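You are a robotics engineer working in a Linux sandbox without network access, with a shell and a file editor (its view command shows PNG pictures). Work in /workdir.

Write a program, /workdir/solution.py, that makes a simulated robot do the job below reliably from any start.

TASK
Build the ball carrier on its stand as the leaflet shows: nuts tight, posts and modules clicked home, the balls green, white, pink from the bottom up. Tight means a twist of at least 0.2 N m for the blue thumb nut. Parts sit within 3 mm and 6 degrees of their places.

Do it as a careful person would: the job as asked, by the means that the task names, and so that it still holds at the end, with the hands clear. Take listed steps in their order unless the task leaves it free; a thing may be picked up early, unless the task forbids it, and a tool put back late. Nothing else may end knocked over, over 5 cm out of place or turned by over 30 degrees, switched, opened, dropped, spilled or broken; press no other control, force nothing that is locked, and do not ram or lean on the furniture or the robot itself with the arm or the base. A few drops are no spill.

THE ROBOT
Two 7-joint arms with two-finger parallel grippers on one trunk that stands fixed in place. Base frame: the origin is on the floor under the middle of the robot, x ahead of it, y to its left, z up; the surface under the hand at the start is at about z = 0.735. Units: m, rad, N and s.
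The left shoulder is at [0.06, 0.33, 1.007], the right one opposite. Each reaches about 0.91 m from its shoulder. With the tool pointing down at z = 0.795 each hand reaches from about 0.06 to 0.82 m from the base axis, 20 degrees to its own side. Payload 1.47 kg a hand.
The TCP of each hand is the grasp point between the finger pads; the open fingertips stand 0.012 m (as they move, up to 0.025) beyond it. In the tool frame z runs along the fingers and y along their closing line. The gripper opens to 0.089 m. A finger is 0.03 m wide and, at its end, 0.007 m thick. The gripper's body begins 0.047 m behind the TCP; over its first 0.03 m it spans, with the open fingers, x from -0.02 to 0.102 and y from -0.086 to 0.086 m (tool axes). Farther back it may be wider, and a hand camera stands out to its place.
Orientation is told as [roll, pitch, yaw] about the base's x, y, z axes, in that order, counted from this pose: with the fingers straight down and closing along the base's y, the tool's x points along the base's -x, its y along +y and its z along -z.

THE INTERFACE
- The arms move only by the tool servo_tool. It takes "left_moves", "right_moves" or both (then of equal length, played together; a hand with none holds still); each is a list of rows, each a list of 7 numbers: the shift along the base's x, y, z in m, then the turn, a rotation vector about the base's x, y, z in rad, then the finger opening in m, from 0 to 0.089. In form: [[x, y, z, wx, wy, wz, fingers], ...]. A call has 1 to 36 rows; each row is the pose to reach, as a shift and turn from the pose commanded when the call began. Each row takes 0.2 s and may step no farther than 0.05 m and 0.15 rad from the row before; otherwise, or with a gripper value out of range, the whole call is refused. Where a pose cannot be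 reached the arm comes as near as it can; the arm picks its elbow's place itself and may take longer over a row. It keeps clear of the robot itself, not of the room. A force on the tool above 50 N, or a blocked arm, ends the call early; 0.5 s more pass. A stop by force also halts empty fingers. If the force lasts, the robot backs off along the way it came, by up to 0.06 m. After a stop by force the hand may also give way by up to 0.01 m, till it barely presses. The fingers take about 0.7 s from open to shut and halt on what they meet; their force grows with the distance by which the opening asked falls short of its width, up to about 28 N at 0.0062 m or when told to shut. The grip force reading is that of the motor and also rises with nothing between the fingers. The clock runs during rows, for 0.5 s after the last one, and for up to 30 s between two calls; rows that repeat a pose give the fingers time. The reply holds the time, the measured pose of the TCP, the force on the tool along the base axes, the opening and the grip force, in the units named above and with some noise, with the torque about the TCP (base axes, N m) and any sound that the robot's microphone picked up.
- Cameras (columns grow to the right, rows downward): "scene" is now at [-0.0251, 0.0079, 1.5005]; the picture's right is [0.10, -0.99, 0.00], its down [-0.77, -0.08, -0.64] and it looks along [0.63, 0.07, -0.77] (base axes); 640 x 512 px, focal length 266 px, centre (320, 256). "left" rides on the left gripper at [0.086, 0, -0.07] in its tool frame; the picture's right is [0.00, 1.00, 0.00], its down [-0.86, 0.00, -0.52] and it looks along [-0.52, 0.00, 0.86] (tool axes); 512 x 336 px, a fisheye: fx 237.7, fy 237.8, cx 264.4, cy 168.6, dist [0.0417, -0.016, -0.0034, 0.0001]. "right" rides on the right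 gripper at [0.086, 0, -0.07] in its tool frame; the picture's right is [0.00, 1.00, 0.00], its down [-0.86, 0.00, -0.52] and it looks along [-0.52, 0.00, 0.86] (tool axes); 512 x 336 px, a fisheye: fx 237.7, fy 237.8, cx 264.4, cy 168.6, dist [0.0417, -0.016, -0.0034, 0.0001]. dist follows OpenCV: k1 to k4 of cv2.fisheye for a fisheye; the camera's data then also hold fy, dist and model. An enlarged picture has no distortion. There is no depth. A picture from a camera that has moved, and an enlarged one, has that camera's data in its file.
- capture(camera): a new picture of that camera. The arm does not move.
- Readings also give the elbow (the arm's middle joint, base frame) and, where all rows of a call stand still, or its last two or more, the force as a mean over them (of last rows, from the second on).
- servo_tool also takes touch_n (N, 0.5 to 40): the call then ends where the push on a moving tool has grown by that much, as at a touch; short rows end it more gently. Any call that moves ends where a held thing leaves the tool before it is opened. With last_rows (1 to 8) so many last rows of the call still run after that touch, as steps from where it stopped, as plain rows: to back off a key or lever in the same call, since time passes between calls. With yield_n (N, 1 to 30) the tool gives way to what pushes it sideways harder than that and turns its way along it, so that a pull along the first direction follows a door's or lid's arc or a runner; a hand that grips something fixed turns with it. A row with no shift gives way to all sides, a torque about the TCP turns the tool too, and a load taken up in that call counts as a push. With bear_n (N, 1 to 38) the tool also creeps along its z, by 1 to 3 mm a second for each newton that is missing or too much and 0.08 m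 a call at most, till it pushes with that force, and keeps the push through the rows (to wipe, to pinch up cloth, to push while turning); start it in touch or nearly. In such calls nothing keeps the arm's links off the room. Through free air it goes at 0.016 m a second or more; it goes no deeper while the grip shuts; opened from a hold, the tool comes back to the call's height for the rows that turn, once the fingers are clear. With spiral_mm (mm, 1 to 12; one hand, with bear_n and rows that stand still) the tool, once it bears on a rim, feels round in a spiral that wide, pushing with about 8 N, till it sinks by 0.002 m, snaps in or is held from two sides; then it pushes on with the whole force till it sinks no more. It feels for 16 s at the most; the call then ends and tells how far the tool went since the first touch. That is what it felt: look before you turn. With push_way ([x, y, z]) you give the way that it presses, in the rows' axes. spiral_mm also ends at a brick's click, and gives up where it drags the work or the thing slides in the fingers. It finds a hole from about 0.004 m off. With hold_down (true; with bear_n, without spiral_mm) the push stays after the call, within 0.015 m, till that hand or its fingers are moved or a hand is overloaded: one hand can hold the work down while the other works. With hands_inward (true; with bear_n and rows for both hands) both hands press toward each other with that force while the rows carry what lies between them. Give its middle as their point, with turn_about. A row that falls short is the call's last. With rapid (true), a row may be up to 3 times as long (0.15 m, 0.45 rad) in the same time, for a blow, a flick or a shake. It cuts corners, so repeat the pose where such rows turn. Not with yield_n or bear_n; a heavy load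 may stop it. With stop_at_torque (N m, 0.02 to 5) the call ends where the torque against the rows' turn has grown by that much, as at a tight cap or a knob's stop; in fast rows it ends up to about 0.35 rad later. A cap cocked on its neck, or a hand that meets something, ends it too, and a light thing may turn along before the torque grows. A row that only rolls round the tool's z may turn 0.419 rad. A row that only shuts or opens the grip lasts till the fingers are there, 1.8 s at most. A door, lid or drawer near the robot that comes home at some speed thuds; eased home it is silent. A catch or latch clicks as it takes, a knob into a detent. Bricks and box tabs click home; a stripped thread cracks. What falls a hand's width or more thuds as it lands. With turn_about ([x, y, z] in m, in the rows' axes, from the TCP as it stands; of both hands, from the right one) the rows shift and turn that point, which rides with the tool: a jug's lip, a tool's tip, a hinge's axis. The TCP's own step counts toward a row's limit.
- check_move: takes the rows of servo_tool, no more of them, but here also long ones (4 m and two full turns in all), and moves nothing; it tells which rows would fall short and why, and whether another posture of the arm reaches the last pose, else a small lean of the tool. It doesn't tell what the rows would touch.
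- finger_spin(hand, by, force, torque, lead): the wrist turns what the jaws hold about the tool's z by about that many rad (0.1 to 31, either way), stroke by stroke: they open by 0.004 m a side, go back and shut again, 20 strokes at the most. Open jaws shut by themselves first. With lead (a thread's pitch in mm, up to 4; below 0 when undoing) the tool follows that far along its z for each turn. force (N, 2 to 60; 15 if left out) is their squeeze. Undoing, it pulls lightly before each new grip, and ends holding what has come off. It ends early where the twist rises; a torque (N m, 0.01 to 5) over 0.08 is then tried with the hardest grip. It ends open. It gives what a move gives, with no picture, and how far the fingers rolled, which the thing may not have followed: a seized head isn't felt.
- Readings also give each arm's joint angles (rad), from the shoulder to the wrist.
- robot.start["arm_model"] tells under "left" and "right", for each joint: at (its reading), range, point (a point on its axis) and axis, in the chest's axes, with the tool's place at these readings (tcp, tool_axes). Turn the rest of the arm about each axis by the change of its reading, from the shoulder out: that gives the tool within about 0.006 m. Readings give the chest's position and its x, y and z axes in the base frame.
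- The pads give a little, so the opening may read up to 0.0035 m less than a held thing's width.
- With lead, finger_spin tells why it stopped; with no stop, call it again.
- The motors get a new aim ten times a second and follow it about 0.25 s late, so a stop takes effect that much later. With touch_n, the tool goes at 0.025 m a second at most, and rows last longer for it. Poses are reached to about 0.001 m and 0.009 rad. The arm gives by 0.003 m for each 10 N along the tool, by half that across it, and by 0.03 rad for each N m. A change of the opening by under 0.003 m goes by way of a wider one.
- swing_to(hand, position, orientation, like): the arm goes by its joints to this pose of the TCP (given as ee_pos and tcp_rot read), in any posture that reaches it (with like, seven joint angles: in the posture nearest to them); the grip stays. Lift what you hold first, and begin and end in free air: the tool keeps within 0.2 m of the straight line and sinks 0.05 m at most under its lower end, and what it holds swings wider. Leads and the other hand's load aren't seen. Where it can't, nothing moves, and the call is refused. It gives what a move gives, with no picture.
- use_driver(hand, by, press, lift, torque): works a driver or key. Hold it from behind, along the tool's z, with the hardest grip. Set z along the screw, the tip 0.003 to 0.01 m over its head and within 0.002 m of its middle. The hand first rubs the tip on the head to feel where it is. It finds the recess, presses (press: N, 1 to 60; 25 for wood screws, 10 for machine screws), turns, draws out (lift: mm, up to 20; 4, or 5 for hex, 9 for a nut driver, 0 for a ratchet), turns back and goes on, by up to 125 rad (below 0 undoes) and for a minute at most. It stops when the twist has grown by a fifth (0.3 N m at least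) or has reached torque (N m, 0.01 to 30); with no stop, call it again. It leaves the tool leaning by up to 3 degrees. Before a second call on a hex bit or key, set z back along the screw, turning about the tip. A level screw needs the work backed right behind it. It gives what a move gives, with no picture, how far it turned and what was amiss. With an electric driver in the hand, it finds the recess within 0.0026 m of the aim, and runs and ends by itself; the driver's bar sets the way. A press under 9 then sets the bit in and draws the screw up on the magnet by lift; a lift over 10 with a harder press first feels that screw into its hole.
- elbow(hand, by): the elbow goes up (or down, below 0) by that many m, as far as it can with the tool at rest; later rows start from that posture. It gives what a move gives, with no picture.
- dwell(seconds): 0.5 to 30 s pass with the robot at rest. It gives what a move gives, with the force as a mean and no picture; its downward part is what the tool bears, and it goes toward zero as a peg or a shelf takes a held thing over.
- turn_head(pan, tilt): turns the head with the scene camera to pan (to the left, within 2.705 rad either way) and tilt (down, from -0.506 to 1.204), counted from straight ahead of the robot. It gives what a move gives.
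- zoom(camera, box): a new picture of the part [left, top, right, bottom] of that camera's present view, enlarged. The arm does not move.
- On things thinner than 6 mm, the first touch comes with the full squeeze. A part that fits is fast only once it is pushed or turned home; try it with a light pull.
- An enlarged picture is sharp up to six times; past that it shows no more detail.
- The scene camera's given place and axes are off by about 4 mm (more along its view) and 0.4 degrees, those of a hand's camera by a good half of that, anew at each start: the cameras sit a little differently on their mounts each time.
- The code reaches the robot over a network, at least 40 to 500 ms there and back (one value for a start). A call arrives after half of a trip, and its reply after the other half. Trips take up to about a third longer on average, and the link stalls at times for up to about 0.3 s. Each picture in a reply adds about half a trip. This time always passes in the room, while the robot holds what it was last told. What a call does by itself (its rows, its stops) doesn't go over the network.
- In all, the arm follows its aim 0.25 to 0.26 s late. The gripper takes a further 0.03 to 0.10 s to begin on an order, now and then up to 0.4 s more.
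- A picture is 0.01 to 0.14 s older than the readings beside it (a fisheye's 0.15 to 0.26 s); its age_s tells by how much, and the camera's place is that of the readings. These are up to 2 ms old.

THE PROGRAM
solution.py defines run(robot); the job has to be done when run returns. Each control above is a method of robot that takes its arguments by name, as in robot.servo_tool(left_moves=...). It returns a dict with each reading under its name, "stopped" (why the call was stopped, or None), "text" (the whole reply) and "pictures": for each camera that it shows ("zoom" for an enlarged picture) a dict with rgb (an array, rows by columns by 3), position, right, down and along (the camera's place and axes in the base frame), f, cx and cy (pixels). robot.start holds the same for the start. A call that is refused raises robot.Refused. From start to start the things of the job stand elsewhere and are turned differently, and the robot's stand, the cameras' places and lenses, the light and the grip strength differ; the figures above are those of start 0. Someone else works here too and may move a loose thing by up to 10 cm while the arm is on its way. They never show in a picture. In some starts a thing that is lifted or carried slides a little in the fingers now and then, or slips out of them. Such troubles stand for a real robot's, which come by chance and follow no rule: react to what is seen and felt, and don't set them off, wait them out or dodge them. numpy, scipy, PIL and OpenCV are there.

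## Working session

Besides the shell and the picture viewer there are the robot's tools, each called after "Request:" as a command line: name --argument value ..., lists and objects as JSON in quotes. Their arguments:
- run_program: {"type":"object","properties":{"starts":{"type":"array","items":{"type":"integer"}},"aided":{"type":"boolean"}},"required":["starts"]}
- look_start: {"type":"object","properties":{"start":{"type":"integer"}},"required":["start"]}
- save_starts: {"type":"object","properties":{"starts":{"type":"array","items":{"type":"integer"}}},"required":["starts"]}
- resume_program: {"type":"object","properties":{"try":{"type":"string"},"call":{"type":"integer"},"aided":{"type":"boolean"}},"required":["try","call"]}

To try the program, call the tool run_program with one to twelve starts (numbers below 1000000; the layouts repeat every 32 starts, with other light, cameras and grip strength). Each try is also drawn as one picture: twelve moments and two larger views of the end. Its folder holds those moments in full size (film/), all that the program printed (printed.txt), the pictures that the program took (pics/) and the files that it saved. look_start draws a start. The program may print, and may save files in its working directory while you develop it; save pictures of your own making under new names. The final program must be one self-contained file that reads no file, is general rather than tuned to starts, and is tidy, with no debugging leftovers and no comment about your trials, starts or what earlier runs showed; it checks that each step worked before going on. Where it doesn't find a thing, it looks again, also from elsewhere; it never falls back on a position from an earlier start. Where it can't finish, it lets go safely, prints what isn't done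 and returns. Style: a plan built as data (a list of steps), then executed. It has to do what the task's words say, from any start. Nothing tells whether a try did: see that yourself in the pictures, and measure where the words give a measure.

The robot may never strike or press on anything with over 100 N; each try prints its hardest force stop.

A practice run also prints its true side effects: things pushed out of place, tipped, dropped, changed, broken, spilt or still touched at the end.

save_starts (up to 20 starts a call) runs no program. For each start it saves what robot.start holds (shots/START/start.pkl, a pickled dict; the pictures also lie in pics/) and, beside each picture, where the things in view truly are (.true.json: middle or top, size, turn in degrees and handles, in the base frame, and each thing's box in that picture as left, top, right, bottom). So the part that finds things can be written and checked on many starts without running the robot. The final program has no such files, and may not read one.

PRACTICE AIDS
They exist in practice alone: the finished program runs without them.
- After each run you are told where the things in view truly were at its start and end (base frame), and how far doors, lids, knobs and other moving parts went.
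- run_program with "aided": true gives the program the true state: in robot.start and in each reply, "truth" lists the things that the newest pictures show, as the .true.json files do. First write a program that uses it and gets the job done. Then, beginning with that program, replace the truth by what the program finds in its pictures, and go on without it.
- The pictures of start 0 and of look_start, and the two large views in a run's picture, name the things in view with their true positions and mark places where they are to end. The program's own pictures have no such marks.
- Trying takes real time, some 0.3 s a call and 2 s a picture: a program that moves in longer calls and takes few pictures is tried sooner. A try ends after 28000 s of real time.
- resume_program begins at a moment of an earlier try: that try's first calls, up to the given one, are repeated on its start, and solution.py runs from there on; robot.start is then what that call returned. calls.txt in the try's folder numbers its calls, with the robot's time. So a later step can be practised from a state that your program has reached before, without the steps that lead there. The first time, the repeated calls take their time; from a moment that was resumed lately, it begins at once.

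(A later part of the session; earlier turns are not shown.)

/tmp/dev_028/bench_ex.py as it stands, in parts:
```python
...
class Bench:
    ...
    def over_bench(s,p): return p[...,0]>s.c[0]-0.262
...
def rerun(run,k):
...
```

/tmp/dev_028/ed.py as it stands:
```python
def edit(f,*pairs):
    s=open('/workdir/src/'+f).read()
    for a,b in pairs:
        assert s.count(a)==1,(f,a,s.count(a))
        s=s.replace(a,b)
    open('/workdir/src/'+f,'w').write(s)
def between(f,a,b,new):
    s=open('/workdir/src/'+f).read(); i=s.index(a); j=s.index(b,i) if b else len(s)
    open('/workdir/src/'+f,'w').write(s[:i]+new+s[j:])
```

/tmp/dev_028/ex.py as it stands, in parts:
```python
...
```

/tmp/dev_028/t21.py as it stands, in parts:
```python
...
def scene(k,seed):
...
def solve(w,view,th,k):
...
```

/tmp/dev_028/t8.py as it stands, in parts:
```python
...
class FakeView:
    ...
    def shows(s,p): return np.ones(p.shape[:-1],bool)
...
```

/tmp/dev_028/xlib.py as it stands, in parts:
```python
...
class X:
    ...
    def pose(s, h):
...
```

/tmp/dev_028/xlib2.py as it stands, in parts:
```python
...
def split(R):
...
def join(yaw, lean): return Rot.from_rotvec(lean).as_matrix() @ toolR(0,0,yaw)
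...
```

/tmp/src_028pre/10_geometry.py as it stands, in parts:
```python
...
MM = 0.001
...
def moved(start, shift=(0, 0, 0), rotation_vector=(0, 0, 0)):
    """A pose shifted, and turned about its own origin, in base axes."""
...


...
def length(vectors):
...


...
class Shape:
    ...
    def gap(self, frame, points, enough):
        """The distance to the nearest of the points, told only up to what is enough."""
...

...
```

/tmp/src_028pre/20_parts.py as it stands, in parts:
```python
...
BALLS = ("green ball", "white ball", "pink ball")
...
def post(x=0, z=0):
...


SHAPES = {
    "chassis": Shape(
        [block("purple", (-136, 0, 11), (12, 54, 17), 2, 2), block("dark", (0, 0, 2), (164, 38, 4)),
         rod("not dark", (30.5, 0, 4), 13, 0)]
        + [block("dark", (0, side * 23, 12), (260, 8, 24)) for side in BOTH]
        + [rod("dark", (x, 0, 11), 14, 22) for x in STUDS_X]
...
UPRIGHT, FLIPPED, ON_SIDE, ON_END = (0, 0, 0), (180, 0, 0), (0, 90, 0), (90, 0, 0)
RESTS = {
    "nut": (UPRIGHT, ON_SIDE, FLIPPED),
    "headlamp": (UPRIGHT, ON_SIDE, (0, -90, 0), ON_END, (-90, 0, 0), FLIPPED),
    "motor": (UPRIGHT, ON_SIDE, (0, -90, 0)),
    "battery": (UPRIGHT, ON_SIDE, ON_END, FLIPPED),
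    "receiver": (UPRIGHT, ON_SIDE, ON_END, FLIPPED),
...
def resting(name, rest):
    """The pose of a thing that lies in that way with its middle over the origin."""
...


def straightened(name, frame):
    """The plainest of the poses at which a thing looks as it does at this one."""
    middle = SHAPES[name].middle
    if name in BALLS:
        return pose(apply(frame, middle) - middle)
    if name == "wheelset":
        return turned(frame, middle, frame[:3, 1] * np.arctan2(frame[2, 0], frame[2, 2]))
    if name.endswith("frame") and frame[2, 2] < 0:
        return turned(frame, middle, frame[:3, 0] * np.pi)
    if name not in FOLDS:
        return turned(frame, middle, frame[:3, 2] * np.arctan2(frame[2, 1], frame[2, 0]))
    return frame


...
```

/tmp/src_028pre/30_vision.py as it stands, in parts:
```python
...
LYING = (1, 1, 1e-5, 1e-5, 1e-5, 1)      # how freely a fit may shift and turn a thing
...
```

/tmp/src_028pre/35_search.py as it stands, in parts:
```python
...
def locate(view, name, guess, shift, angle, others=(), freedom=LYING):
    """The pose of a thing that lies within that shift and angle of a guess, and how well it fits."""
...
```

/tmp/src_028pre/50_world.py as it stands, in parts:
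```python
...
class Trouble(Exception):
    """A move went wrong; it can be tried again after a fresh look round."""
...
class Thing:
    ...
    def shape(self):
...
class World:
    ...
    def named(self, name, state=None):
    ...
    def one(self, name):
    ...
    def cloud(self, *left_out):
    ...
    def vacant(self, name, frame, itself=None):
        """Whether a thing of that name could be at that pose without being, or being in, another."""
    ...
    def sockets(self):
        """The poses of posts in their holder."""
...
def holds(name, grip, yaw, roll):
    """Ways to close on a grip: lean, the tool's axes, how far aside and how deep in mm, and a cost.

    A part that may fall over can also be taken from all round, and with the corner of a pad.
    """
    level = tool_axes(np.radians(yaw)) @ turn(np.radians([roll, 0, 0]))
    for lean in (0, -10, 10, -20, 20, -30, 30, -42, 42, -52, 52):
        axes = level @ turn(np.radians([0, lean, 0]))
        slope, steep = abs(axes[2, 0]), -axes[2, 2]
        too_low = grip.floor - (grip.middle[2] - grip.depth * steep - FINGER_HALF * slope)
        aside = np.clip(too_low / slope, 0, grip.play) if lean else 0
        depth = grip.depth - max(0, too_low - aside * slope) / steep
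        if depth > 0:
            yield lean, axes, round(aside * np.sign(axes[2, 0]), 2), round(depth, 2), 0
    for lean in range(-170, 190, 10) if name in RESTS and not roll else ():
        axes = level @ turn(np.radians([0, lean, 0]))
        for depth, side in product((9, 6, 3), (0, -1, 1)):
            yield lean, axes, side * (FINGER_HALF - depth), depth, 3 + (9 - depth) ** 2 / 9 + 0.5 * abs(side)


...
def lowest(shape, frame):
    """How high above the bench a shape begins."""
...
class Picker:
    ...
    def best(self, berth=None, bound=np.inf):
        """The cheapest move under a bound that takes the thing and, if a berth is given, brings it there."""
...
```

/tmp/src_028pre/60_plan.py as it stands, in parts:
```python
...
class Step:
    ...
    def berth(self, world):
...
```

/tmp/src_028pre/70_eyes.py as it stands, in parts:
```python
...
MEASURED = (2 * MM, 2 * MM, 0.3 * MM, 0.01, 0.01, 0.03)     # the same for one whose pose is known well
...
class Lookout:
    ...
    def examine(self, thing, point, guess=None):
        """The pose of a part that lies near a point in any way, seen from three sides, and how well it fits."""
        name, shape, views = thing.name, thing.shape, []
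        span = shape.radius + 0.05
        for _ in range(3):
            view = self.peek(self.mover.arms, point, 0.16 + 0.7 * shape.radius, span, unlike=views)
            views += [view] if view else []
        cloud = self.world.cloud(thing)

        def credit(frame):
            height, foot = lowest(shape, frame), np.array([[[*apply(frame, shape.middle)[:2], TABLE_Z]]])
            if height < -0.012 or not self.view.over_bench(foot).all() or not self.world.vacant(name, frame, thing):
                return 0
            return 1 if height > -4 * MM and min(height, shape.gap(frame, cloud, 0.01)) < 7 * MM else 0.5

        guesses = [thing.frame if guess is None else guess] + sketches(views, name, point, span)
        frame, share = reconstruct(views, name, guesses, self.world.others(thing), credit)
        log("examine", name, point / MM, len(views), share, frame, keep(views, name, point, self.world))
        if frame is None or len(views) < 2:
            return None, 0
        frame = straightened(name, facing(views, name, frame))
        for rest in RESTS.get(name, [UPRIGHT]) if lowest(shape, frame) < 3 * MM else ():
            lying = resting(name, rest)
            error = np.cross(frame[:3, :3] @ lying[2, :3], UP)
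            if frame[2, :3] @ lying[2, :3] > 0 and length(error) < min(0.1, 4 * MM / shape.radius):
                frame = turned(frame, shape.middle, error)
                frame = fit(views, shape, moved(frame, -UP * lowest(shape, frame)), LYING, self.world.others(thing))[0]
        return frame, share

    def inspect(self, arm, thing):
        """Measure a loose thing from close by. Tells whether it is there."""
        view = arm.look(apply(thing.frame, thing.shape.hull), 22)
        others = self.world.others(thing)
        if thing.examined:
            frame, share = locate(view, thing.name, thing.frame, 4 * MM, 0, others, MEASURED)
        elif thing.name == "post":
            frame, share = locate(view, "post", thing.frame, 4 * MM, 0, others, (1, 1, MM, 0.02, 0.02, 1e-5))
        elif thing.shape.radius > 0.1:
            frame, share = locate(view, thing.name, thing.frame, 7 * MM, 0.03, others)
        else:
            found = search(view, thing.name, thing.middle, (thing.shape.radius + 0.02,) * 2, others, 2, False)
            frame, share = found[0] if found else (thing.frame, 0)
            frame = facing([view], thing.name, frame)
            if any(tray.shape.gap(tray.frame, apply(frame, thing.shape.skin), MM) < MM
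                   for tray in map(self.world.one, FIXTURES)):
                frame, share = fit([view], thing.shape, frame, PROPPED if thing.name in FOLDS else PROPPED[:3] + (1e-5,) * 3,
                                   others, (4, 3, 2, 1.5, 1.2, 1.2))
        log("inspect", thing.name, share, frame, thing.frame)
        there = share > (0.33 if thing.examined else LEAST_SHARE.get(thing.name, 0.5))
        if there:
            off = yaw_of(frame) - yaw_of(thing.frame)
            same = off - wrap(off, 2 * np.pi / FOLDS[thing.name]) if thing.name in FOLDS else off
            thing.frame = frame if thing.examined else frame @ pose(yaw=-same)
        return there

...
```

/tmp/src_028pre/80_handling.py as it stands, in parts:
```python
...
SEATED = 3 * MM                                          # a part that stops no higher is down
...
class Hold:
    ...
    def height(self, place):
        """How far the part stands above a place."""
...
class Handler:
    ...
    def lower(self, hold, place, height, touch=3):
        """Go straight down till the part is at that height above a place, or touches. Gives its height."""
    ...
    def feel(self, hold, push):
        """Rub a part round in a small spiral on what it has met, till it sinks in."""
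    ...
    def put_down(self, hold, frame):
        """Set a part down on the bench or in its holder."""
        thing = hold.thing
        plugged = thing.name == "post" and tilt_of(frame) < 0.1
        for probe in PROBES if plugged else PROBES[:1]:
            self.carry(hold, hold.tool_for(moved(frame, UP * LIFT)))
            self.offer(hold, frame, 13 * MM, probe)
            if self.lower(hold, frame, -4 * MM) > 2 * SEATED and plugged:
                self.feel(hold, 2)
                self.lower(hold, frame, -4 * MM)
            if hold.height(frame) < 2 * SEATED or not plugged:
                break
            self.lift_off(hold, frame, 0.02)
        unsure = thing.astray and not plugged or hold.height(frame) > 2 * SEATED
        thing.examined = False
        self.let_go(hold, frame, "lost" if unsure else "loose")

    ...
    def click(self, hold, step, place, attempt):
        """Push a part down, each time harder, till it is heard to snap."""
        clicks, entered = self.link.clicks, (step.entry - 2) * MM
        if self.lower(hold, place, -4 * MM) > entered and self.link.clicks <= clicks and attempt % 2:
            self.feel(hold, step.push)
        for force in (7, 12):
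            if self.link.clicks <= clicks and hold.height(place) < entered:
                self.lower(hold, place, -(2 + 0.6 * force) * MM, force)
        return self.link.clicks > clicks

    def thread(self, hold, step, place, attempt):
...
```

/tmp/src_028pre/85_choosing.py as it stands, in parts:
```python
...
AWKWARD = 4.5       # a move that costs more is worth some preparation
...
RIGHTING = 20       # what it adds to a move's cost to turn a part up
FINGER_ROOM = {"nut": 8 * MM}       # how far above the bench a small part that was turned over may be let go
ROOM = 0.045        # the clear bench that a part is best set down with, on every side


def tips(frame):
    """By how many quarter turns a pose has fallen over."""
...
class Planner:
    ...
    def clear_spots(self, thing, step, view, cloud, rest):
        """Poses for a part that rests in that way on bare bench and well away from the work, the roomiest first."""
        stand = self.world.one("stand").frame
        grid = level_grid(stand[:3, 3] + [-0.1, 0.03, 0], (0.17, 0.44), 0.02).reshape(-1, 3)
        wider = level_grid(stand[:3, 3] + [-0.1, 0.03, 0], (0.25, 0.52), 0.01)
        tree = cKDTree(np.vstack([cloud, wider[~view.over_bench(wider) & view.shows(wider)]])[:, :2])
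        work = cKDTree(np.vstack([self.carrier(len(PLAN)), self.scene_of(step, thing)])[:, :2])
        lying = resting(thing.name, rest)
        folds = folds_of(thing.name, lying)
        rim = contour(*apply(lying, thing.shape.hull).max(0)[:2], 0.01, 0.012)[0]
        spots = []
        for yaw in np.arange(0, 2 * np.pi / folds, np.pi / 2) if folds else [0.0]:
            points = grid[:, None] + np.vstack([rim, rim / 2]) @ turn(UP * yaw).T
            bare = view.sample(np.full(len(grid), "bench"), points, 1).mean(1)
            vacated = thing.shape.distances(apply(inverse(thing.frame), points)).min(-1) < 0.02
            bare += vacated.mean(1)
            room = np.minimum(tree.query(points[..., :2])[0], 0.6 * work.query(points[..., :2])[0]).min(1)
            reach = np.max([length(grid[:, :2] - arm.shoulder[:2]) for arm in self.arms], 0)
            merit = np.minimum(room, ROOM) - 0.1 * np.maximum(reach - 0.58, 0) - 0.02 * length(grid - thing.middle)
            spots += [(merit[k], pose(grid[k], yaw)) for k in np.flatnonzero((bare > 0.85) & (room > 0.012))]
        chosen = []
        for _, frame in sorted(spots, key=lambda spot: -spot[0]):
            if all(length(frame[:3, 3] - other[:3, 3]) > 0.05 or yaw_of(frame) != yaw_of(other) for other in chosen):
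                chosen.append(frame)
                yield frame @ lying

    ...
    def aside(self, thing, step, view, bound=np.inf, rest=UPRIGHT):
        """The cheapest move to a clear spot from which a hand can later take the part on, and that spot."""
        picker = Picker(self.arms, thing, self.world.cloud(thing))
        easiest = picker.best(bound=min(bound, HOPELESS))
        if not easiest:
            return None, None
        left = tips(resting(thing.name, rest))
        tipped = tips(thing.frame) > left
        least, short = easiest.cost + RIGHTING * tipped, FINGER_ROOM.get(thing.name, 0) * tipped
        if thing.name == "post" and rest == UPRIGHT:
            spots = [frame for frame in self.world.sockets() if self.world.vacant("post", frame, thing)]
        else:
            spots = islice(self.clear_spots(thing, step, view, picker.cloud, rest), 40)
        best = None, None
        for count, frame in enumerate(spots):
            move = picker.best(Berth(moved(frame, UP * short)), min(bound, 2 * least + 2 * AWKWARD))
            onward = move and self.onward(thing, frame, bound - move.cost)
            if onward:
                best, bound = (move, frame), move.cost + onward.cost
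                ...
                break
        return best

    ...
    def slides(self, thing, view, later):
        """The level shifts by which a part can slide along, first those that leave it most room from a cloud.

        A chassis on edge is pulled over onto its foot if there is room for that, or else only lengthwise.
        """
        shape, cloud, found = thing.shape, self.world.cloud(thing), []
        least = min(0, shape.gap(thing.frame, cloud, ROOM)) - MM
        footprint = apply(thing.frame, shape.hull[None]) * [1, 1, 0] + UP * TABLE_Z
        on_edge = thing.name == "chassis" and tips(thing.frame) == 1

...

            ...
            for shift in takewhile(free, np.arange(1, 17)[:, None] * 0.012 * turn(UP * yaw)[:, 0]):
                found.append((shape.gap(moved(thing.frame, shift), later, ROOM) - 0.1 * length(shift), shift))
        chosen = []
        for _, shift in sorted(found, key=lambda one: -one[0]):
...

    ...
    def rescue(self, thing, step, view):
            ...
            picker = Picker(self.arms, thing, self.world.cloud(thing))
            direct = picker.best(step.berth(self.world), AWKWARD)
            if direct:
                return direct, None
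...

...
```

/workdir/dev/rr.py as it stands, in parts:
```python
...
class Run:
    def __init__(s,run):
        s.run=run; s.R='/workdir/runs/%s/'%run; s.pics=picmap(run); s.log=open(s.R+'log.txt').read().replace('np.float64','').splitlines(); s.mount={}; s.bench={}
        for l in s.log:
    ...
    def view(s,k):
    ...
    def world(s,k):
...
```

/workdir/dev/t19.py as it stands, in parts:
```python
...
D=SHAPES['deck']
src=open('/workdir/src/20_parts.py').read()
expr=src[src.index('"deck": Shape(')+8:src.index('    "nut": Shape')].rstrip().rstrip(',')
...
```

```bash
cd /workdir && cat > /tmp/a3.py <<'E'
exec(open('/workdir/dev/bench_ex.py').read().split('\nif __name__')[0])
for name in ('post','nut'):
    l=resting(name,ON_SIDE); f=straightened(name,pose([0,0,0.735],0.7)@l); print(name,l[2,:3],f[2,:3],lowest(SHAPES[name],f))
for run,k in (('029_start82',12),('029_start82',13),('029_start82',20),('029_start68',1),('029_start68',4)):
    R,th,w,views=rerun(run,k); print(th.name,R['share'],lowest(th.shape,R['raw'])/MM,R['raw'][2,:3],{k:v for k,v in R.items() if k not in('raw','share')})
E
python /tmp/a3.py; sed -n 12,22p dev/bench_ex.py | cut -c1-220
```

```text
post [-1.  0.  0.] [1. 0. 0.] 0.0
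nut [-1.  0.  0.] [1. 0. 0.] 0.0
post 0.9086514711380005 2.3395229737105394 [-0.96  0.29 -0.  ] {'frame': array([[-0.  ,  1.  , -0.  ,  0.38],
       [ 0.  ,  0.  ,  1.  , -0.22],
       [ 1.  , -0.  , -0.  ,  0.75],
       [ 0.  ,  0.  ,  0.  ,  1.  ]])}
post 0.9733777046203613 1.1101253222279839 [-1.    0.03  0.  ] {'frame': array([[ 0.  ,  1.  , -0.  ,  0.38],
       [-0.  ,  0.  ,  1.  , -0.22],
       [ 1.  ,  0.  ,  0.  ,  0.74],
       [ 0.  ,  0.  ,  0.  ,  1.  ]])}
post 0.9614093899726868 3.336756958327469 [-1.   -0.   -0.01] {'frame': array([[ 0.  ,  1.  ,  0.01,  0.26],
       [ 0.01, -0.01,  1.  , -0.3 ],
       [ 1.  ,  0.  , -0.01,  0.75],
       [ 0.  ,  0.  ,  0.  ,  1.  ]])}
nut 0.8206624984741211 -0.90673940171071 [-0.48  0.88 -0.04] {'frame': array([[-0.01, -0.97, -0.24,  0.45],
       [-0.04,  0.24, -0.97,  0.14],
       [ 1.  ,  0.  , -0.04,  0.75],
       [ 0.  ,  0.  ,  0.  ,  1.  ]])}
nut 0.8050143122673035 -0.35644448746974255 [-0.86  0.5   0.06] {'frame': array([[ 0.02, -0.91, -0.4 ,  0.48],
       [ 0.05,  0.4 , -0.91,  0.13],
       [ 1.  , -0.  ,  0.06,  0.75],
       [ 0.  ,  0.  ,  0.  ,  1.  ]])}
    R={}
    global log,keep
    def log(*a): R['share'],R['raw']=a[4],a[5]
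    keep=lambda *a:0
    R['frame']=L.examine(th,point)[0]; return R,th,w,views
if __name__=='__main__':
    tag,part,n=sys.argv[1],int(sys.argv[2]),int(sys.argv[3]); out={}
    for f in sorted(glob.glob('/workdir/runs/*/exam*.pkl'))[part::n]:
        run,k=f.split('/')[-2],int(f[-7:-4]); t0=time.time()
        if len(sys.argv)>4 and (run,k) not in pickle.load(open(sys.argv[4],"rb")): continue
        R,th,w,views=rerun(run,k); R.update(name=th.name,secs=time.time()-t0); out[run,k]=R
```

```bash
cd /workdir && cat dev/drops.py | head -30; for d in runs/02[039]_start*; do [ -f $d/log.txt ] && awk -v d=${d#runs/} '/MOVE/{m=$0; p=($4=="wheelset"||$5=="ball")} /DROP|left the tool|left the hand/&&p&&!/TROUBLE test/&&!/>/{print d, "M", substr(m,index(m,"MOVE")+5,95); print "     ", substr($0,1,80); w=1} /found|nowhere/&&w{print "     ", substr($0,1,70); w=0}' $d/log.txt; done | sed 's/np.float64//g'
```

```text
import sys,glob,re
for R in sorted(glob.glob('/workdir/runs/%s_*'%sys.argv[1])):
    try: L=open(R+'/log.txt').read().split('\n')
    except: continue
    A={int(l.split()[0]):l for l in open(R+'/arms.txt')}
    k=0
    for l in L:
        if ' MOVE ' in l: name=re.search(r'MOVE (.*) (left|right)',l).group(1); k+=1
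        if ' closed ' in l: t0=float(l.split()[1][1:]); p0=re.search(r'\[(.*?)\]',A[int(l.split()[0])]).group(1)
        if ('held thing left' in l and 'TROUBLE' not in l) or 'has left the hand' in l:
            n=int(l.split()[0]); a=A.get(n) or A[max(x for x in A if x<n)]
            print(R[-11:],'lift#',k,name,'dt',float(l.split()[1][1:])-t0,'from',p0,'at',re.search(r'\[(.*?)\]',a).group(1),'thud' if 'thud' in l else '')
023_start36 M wheelset left 0 1.80 [737.9 501.2 0.3 y33.5] to None (0, 90, 0, 0, (0.0), (
      152 t345 DROP wheelset 20 [632.4 297.0 76.0 y-96.4 t0.9,-1.3]
      166 t374 found wheelset [629.8 327.5 0.3 y79.5] False
023_start38 M pink ball left 0 0.39 [532.4 -72.1 0.0 y0.0] to None (0,)
      689 t1622 DROP pink ball 29 [579.7 128.9 151.7 y-111.9 t3.6,0.6]
      722 t1698 TROUBLE the pink ball is nowhere to be seen
023_start42 M wheelset left 0 0.00 [654.9 531.0 0.3 y24.5] to [381.9 69.5 0.3 y0.0] (0, 90, 0, 0, (
      249 t502 DROP wheelset 10 [607.6 431.6 32.0 y17.4 t-1.3,-0.6]
      270 t547 found wheelset [590.3 433.9 0.3 y27.5] False
023_start42 M wheelset left 0 2.64 [441.8 432.3 0.3 y90.1] to None (0, 90, 0, 0, (0.0), (
      619 t1361 TROUBLE stopped in row 16 (left hand): the held thing left the tool; t
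      640 t1409 found wheelset [486.4 319.7 0.3 y91.4] False
023_start44 M pink ball left 0 0.00 [403.9 -250.4 -0.0 y-0.1] to None (0,)
      524 t1305 DROP pink ball 3 [404.0 -252.1 30.0 y179.7 t0.0,0.1]
      542 t1341 found pink ball [403.4 -251.2 -0.0 y0.0] False
023_start50 M wheelset left 0 1.34 [628.0 308.6 0.3 y143.8] to None (0, 90, 0, 0, (0.0), 
      66 t151 DROP wheelset 18 [523.3 221.7 50.7 y-90.1]
      89 t206 found wheelset [521.8 232.6 21.6 y92.3] True
029_start67 M white ball left 0 0.00 [307.3 -120.2 0.0 y-0.1] to None (0,)
      847 t2288 DROP white ball 23 [399.6 81.0 40.9 y-144.8 t0.1,-0.2]
      864 t2327 found white ball [412.6 83.8 0.0 y-0.0] False
029_start72 M green ball left 0 0.00 [308.2 -203.9 -0.0 y0.2] to None (0,)
      516 t1414 DROP green ball 28 [408.3 132.6 65.6 y-136.7 t0.1,-0.0]
      531 t1454 found green ball [424.5 135.0 0.0 y-0.0] False
029_start79 M wheelset left 0 0.00 [707.2 296.3 0.3 y23.8] to [432.7 -99.0 0.3 y0.0] (0, 90, 0, 0, 
      49 t118 DROP wheelset 31 [460.5 -15.1 32.1 y4.7 t0.3,0.2]
      101 t280 TROUBLE the wheelset is nowhere to be seen 
```

```bash
cd /workdir && python - <<'E'
exec(open('dev/ed.py').read())
edit('20_parts.py',
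('np.arctan2(frame[2, 1], frame[2, 0]))','np.arctan2(-frame[2, 1], -frame[2, 0]))'))
edit('50_world.py',
('product((9, 6, 3), (0, -1, 1))','product((9, 6.5, 4.8, 3), (0, -1, 1))'))
edit('70_eyes.py',
('''        for rest in RESTS.get(name, [UPRIGHT]) if lowest(shape, frame) < 3 * MM else ():
''','''        grounded = lowest(shape, frame) < (7 if shape.gap(frame, cloud, 0.01) > 7 * MM else 3) * MM
        for rest in RESTS.get(name, [UPRIGHT]) if grounded else ():
'''),
('''            frame, share = locate(view, thing.name, thing.frame, 4 * MM, 0, others, MEASURED)
''','''            grounded = abs(lowest(thing.shape, thing.frame)) < 0.1 * MM
            frame, share = locate(view, thing.name, thing.frame, 4 * MM, 0, others, np.minimum(MEASURED, LYING if grounded else 1))
'''))
edit('85_choosing.py',
('''ROOM = 0.045        # the clear bench that a part is best set down with, on every side
''','''ROOM = 0.045        # the clear bench that a part is best set down with, on every side
ROLLING = ("wheelset", "post", *BALLS)      # these are kept well away from the bench's edge
'''),
('''        tree = cKDTree(np.vstack([cloud, wider[~view.over_bench(wider) & view.shows(wider)]])[:, :2])
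''','''        beyond = wider[~view.over_bench(wider) & view.shows(wider)]
        tree = cKDTree(np.vstack([cloud, beyond])[:, :2])
        inland = np.minimum(cKDTree(beyond[:, :2]).query(grid[:, :2])[0], 0.13) * (thing.name in ROLLING)
'''),
('''            spots += [(merit[k]''','''            merit += 0.2 * inland * (1 - 0.5 * np.sin(yaw) if thing.name == "wheelset" else 1)
            spots += [(merit[k]'''),
('''            spots = [frame for frame in self.world.sockets() if self.world.vacant("post", frame, thing)]
''','''            spots = [frame for frame in self.world.sockets()
                     if all(length(post.frame[:3, 3] - frame[:3, 3]) > 0.01 for post in self.world.named("post"))]
'''),
('''                found.append((shape.gap(moved(thing.frame, shift), later, ROOM) - 0.1 * length(shift), shift))
''','''                if (room := shape.gap(moved(thing.frame, shift), later, ROOM)) > present + 2 * MM:
                    found.append((room - 0.1 * length(shift), shift))
'''),
('''        least = min(0, shape.gap(thing.frame, cloud, ROOM)) - MM
''','''        least, present = min(0, shape.gap(thing.frame, cloud, ROOM)) - MM, shape.gap(thing.frame, later, ROOM)
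'''),
('''        """The level shifts by which a part can slide along, first those that leave it most room from a cloud.
''','''        """The level shifts that a part can slide along to get more room from a cloud, the best first.
'''),
('''            direct = picker.best(step.berth(self.world), AWKWARD)
''','''            direct = picker.best(step.berth(self.world), AWKWARD + 1.2 * RIGHTING * tips(thing.frame))
'''))
E
grep -n "merit" src/85_choosing.py
```

```text
124:            merit = np.minimum(room, ROOM) - 0.1 * np.maximum(reach - 0.58, 0) - 0.02 * length(grid - thing.middle)
125:            merit += 0.2 * inland * (1 - 0.5 * np.sin(yaw) if thing.name == "wheelset" else 1)
126:            spots += [(merit[k], pose(grid[k], yaw)) for k in np.flatnonzero((bare > 0.85) & (room > 0.012))]
```

```bash
cd /workdir && python - <<'E'
exec(open('dev/ed.py').read())
edit('85_choosing.py',
('''        inland = np.minimum(cKDTree(beyond[:, :2]).query(grid[:, :2])[0], 0.13) * (thing.name in ROLLING)
''','''        brink = np.maximum(0, 0.13 - cKDTree(beyond[:, :2]).query(grid[:, :2])[0]) * (thing.name in ROLLING)
'''),
('''            merit += 0.2 * inland * (1 - 0.5 * np.sin(yaw) if thing.name == "wheelset" else 1)
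''','''            merit -= 0.2 * brink * (1 - 0.6 * np.sin(yaw) * (thing.name == "wheelset"))
'''))
edit('80_handling.py',
('''            if self.lower(hold, frame, -4 * MM) > 2 * SEATED and plugged:
                self.feel(hold, 2)
                self.lower(hold, frame, -4 * MM)
''','''            if self.lower(hold, frame, -0.025) > 2 * SEATED and plugged:
                self.feel(hold, 2)
                self.lower(hold, frame, -0.025)
'''),
('''or hold.height(frame) > 2 * SEATED
        thing.examined''','''or abs(hold.height(frame)) > 2 * SEATED
        thing.examined'''),
('''                self.lower(hold, place, -(2 + 0.6 * force) * MM, force)
        return self.link.clicks > clicks
''','''                self.lower(hold, place, -1.3 * force * MM, force)
        if self.link.clicks <= clicks and hold.height(place) < -4 * SEATED:
            raise Trouble(f"the {step.part} has turned in the hand")
        return self.link.clicks > clicks
'''))
E
python - <<'E'
import numpy as np
from scipy.spatial import cKDTree
print(cKDTree(np.zeros((0,2))).query(np.ones((2,2)))[0])
E
cat dev/t21.py; cat dev/t20.py
```

```text
[inf inf]
# Monte Carlo: a part lies at random near the carrier at its step; can the planner mount it?  t21.py steps count [seed]
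exec(open('/workdir/dev/t20.py').read().split('\nif __name__')[0])
def scene(k,seed):
    rng=np.random.default_rng(seed*100+k); w,view=layout(int(rng.choice([2,4,5,6,8,10,12,14,15,16,18,19])))
    for st in PLAN[:k]:
        t=w.named(st.part,'loose')[0]; t.frame=st.target(w); t.state='built'; t.step=st
    for t in list(w.things):
        if t.state=='loose' and t.name!=PLAN[k].part and t.name not in ('post','deck') and abs(t.middle[0]-w.one('stand').frame[0,3])<0.11 and abs(t.middle[1]-w.one('stand').frame[1,3])<0.2: w.things.remove(t)
    th=w.named(PLAN[k].part,'loose')[0]; cloud=w.cloud(th); c=w.one('stand').frame[:3,3]
    rests=[r for r in RESTS.get(th.name,[UPRIGHT]) if r!=(37,-37,0)]
    while True:
        rest=rests[rng.integers(len(rests))] if rng.random()<0.7 else rests[0]
        yaw=rng.uniform(0,6.3) if rng.random()<0.5 else rng.normal(np.pi/2*rng.choice([-1,1]),0.2)
        f=pose(c+[rng.normal(0,0.07),rng.uniform(-0.2,0.2),0],yaw)@resting(th.name,rest)
        if th.shape.gap(f,cloud,0.01)>0.5*MM and w.vacant(th.name,f,th) and w.one('stand').shape.gap(w.one('stand').frame,apply(f,th.shape.skin),MM)>0 and apply(f,th.shape.skin)[:,0].max()<c[0]+0.14: break
    th.frame=f; th.examined=True
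    for t in w.named(th.name,'loose'):
        if t is not th: w.things.remove(t)
    return w,view,th,rest
def solve(w,view,th,k):
    P=Planner(w,arms); st=PLAN[k]; out=[]
    for tries in range(9):
        try: move,spot=P.next_move(st,view)
        except Trouble: return False,out
        if isinstance(move,Touch):
            out.append('drag%.0f/%.0f'%(length(move.shift)/MM,move.cost)); move.thing.frame=moved(move.thing.frame,move.shift); P.cleared[st,move.thing]+=1; continue
        out.append('%s%s%.0f'%('' if move.thing is th else move.thing.name[:4]+':',move.arm.side[0],move.cost))
        if spot is None: return move.thing is th,out
        if move.thing.name=='cross' and 0.8<tilt_of(spot)<0.95: spot=pose([*spot[:2,3],TABLE_Z],yaw_of(spot))
        move.thing.frame=spot; P.cleared[st,move.thing]+=1
        if move.thing is th and (th.name=='post' and tilt_of(spot)<0.1): return True,out
        move.thing.examined=tilt_of(spot)>0.1
    return False,out
if __name__=='__main__':
  for k in map(int,sys.argv[1].split(',')):
    bad=0; T0=time.time(); N=int(sys.argv[2]); S=int(sys.argv[3]) if len(sys.argv)>3 else 0; worst=0; L=[]
    for seed in range(S,S+N):
        w,view,th,rest=scene(k,seed); at=(th.middle-w.one('stand').frame[:3,3])/MM; f=th.frame; t0=time.time()
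        ok,out=solve(w,view,th,k); worst=max(worst,time.time()-t0)
        if not ok: bad+=1; L.append('%d:(%.0f,%.0f y%.0f X%.0f)%s%s'%(seed,*at[:2],np.degrees(yaw_of(f@inverse(resting(th.name,rest)))),w.one('stand').frame[0,3]*1e3,'' if rest==UPRIGHT else rest,' '.join(out[:4])))
    print(k,PLAN[k].part,'failed %d/%d'%(bad,N),'%.0fs worst %.0fs'%(time.time()-T0,worst),' '.join(L[:7]),flush=True)
# rescue planning on a saved failure: t20.py run step name
exec(open('/workdir/dev/t8.py').read().split('\nif __name__')[0])
def failed(run,k):
    w=World(); w.things+=[Thing(*t) for t in pickle.load(open('/workdir/runs/%s/fail%02d.pkl'%(run,k),'rb'))]
    for st in PLAN:
        for t in w.named(st.part,'built'):
            if t.step is None and length(t.frame[:3,3]-st.target(w)[:3,3])<0.01: t.step=st
    return w,FakeView(w.one('stand').frame[:3,3])
def F(v):
    rv=np.degrees(turn_between(pose(yaw=yaw_of(v)),v)); return '[%.0f %.0f %.0f y%.0f tilt%.0f]'%(*(v[:3,3]-[0,0,TABLE_Z])*1e3,np.degrees(yaw_of(v)),np.degrees(tilt_of(v)))
def M(m): return None if not m else '%s lean %.0f cost %.1f %s'%(m.arm.side,np.degrees(np.arcsin((m.thing.frame@m.pick.tool)[2,0])),m.cost,m.pick.kind)
arms=[FakeArm('left'),FakeArm('right')]
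if __name__=='__main__':
  for a in sys.argv[1:]:
    run,k=a.split(':'); k=int(k); w,view=failed(run,k); P=Planner(w,arms); st=PLAN[k]
    for th in w.things:
        if th.state=='loose' and th.examined and th.name==st.part:
            t0=time.time(); pk=Picker(arms,th,w.cloud(th)); print(a,th.name,F(th.frame),'easiest',M(pk.best()),'shift',pk.shift,'%.1fs'%(time.time()-t0))
            for rest in RESTS.get(th.name,[UPRIGHT]):
                t0=time.time(); sp=list(islice(P.clear_spots(th,st,view,pk.cloud,rest),12)); print(' ',rest,len(sp),[(F(s),M(pk.best(Berth(s),60))) for s in sp[:3]],'%.1fs'%(time.time()-t0))
```

```bash
cd /workdir && cat > /tmp/a4.py <<'E'
exec(open('/workdir/dev/t21.py').read().split('\nif __name__')[0])
for k in map(int,sys.argv[1].split(',')):
    for seed in range(int(sys.argv[2])):
        w,view,th,rest=scene(k,seed); at=(th.middle-w.one('stand').frame[:3,3])/MM; t0=time.time()
        th.frame=straightened(th.name,th.frame)
        ok,out=solve(w,view,th,k); print('%d:%d(%.0f,%.0f)%s %s %.0fs'%(k,seed,*at[:2],'' if ok else 'FAIL',' '.join(out),time.time()-t0),end=' | ',flush=True)
E
(timeout 560 python /tmp/a4.py 10,11 12 > /tmp/o1.txt 2>&1 &) ; timeout 560 python /tmp/a4.py 13,12 12 > /tmp/o2.txt 2>&1; sleep 5; cat /tmp/o1.txt; echo; cat /tmp/o2.txt
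```

```text
10:0(-79,-142) r22 0s | 10:1(-92,151) l21 0s | 10:2(-128,-132) l21 0s | 10:3(-123,47) l27 0s | 10:4(-140,38) l24 0s | 10:5(-63,-128) l10 l21 4s | 10:6(126,-124) l8 l22 2s | 10:7(-114,-197) l27 0s | 10:8(120,-73) l12 l21 4s | 10:9(-37,168) l13 r21 2s | 10:10(117,84) l8 l21 3s | 10:11(-116,95) l21 0s | 11:0(-121,-193) r22 0s | 11:1(-94,8) l23 0s | 11:2(92,-108) l7 l21 2s | 11:3(-50,72) l19 l21 4s | 11:4(95,48) l7 r21 2s | 11:5(-106,-9) l24 0s | 11:6(-84,-100) r9 r21 3s | 11:7(-87,158) l28 1s | 11:8(83,-8) l25 0s | 11:9(106,-124) r14 l21 4s | 11:10(-91,33) l28 0s | 11:11(92,87) l26 0s | 
13:0(-126,-101) r21 0s | 13:1(103,-136) r12 l21 3s | 13:2(-47,197) l30 1s | 13:3(72,-83) drag36/2 r8 l21 14s | 13:4(-85,-30) r8 l21 2s | 13:5(-103,-180) r21 0s | 13:6(-72,74) r8 l21 3s | 13:7(85,14) drag12/1 l6 l21 8s | 13:8(-77,64) r7 r22 3s | 13:9(-69,72) drag36/0 l21 13s | 13:10(-120,-167) r22 0s | 13:11(-80,3) r11 l21 2s | 12:0(58,65) drag72/0 l22 17s | 12:1(-66,-1) r14 r21 3s | 12:2(79,-144) r24 0s | 12:3(-53,-187) r26 0s | 12:4(-36,-88) l22 r21 4s | 12:5(-96,-97) l27 0s | 12:6(-85,25) l30 2s | 12:7(-144,-154) l21 0s | 12:8(-63,-31) r14 l21 3s | 12:9(87,-57) l8 r21 3s | 12:10(-70,93) l16 l21 3s | 12:11(105,48) l26 0s | 
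```

```bash
cd /workdir; ls; ls runs | tail -5; wc -l src/*; cat dev/final.py; cat dev/mk.py
```

```text
__pycache__
dev
pics
runs
shots
solution.py
src
start0
029_start75
029_start77
029_start79
029_start81
029_start82
   249 src/10_geometry.py
   181 src/20_parts.py
   255 src/30_vision.py
   174 src/35_search.py
   230 src/40_arm.py
   395 src/50_world.py
    60 src/60_plan.py
   342 src/70_eyes.py
   366 src/80_handling.py
   270 src/85_choosing.py
   125 src/90_build.py
  2647 total
# builds the final solution.py: src/*.py without the log lines
import glob,re,ast,py_compile
s='\n\n'.join(open(f).read().rstrip('\n')+'\n' for f in sorted(glob.glob('/workdir/src/*.py')))
s=''.join(l for l in s.splitlines(True) if not re.match(r'\s*log\(',l))
s=s.replace('except self.link.robot.Refused as refusal:','except self.link.robot.Refused:')
assert 'log(' not in s.replace('np.log(','')
open('/workdir/solution.py','w').write(s); py_compile.compile('/workdir/solution.py',doraise=True)
print(len(s.splitlines()),'lines; longest',max(map(len,s.splitlines())))
# usage: mk.py runfile SEED [DROP LOOSE]  -> solution.py (dev build)
import sys,glob,py_compile
rf,last=sys.argv[1],int(sys.argv[2])
s='\n\n'.join(open(f).read() for f in sorted(glob.glob('/workdir/src/*.py'))+['/workdir/dev/devlog.py',rf])+f'\nLAST={last}\n'
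if len(sys.argv)>3: s+=f'DROP={sys.argv[3]}\nLOOSE={sys.argv[4]}\n'
open('/workdir/solution.py','w').write(s); py_compile.compile('/workdir/solution.py',doraise=True)
```

```bash
cd /workdir; cat src/90_build.py
```

```text
# ---------------------------------------------------------------- building

MOVES = 24      # the most that one step may take, with all clearing and trying again
TROUBLES = 9    # the most that may go wrong in one step


class Builder:
    """Works through the plan."""

    def __init__(self, robot):
        self.link, self.world = Link(robot), World()
        self.mover = Mover(self.link, self.world)
        self.lookout = Lookout(self.link, self.world, self.mover)
        self.planner = Planner(self.world, self.mover.arms)
        self.handler = Handler(self.link, self.world, self.mover, self.lookout)
        self.unheard = 0        # joints that were never heard to snap again

    def persist(self, attempt, *arguments):
        """Repeat an attempt till it tells that it is through; after a trouble of any kind, get clear first."""
        troubles, pending = 0, False
        for arm in self.mover.arms:
            arm.shunned.clear()
        for _ in range(MOVES):
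            try:
                if pending:
                    self.handler.recover()
                    pending = False
                if attempt(*arguments):
                    return
            except Exception as trouble:
                log("TROUBLE", trouble, odd(trouble))
                troubles, pending = troubles + 1, True
                if troubles >= TROUBLES:
                    raise Trouble(trouble) from trouble
        raise Trouble("it took too many moves")

    def unfinished(self):
        return [step for step in PLAN if not self.world.built(step)]

    def advance(self, step):
        """Make the next move toward a step. Tells whether another step is due after that."""
        self.secure()
        if self.unfinished()[:1] == [step]:
            self.move_toward(step)
            self.secure()
        return self.unfinished()[:1] != [step]

    def secure(self):
        """If a joint was heard to come apart, press on the clicked parts, the latest first, till it snaps again."""
        def clicked():
            return [thing for step in PLAN[::-1] if step.joint == "click" and (thing := self.world.built(step))]

        for thing in clicked():
            top = apply(thing.frame, UP * thing.shape.high[2])
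            if self.link.clicks < len(clicked()) and (touch := self.planner.touching(thing, top)):
                self.handler.press(touch)
        self.unheard += max(0, len(clicked()) - self.link.clicks)
        self.link.clicks = max(self.link.clicks, len(clicked()))

    def move_toward(self, step):
        """Look round, then mount the step's part, or make room for that, or pick up what has fallen."""
        world, handler = self.world, self.handler
        self.lookout.refresh()
        place = step.target(world)
        for thing in world.named(step.part, "loose"):
            if step.joint == "thread" and step.fits(thing.frame, place, ENGAGED / MM):
                return self.retighten(thing, step)
            if step.fits(thing.frame, place):
                thing.frame, thing.state, thing.step = place, "built", step
                return
        move, spot = self.planner.next_move(step, self.lookout.view)
        if isinstance(move, Touch):
            log("DRAG", move.thing.name, move.arm.side, move.cost, move.thing.frame, move.tool, move.shift / MM)
            self.planner.cleared[step, move.thing] += 1
            return handler.drag(move)
        log("MOVE", move.thing.name, move.arm.side, round(np.degrees(np.arcsin((move.thing.frame @ move.pick.tool)[2, 0]))), move.cost, move.thing.frame, "to", spot, move.pick.kind)
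        goal = move.thing.frame @ move.pick.tool
        try:
            hold = handler.grip(move)
            goal = (step.berth(world).frame if spot is None else spot) @ move.place.tool
            if spot is None:
                handler.mount(hold, step)
                handler.leave(hold, step)
            else:
                handler.put_down(hold, spot)
                self.planner.cleared[step, move.thing] += 1
        except Exception:
            if move.thing.state != "lost" and not (handler.hold and not handler.hold.gripped):
                move.arm.shunned.append(goal)
            raise

    def retighten(self, nut, step):
        """Spin down a nut that sits on its stud already."""
        nut.frame = pose(nut.frame[:3, 3])
        move = Picker(self.mover.arms, nut, self.world.cloud(nut)).best(Berth(nut.frame, spun=True))
        if move is None:
            raise Trouble("no hand can turn the nut")
        hold = self.handler.grip(move)
        self.handler.tighten(hold, step.target(self.world))
        self.handler.leave(hold, step)

    def withdraw(self):
        """Set down whatever is still held, and take both hands away."""
        handler = self.handler
        for action in (handler.recover, handler.abandon, *(partial(self.mover.park, arm) for arm in self.mover.arms)):
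            try:
                action()
            except Exception as trouble:
                print(f"While getting clear: {trouble}.")


def run(robot):
    builder = Builder(robot)
    try:
        builder.persist(builder.lookout.survey)
        for _ in range(2 * len(PLAN)):
            for step in builder.unfinished()[:1]:
                builder.persist(builder.advance, step)
    except Trouble as trouble:
        print(f"Stopped, because {trouble}.")
    builder.withdraw()
    missing = [step.part for step in builder.unfinished()]
    print(f"Not mounted: {', '.join(missing)}." if missing else "The ball carrier is built.")
    if builder.unheard:
        print("A post or module may not be clicked home.")
```

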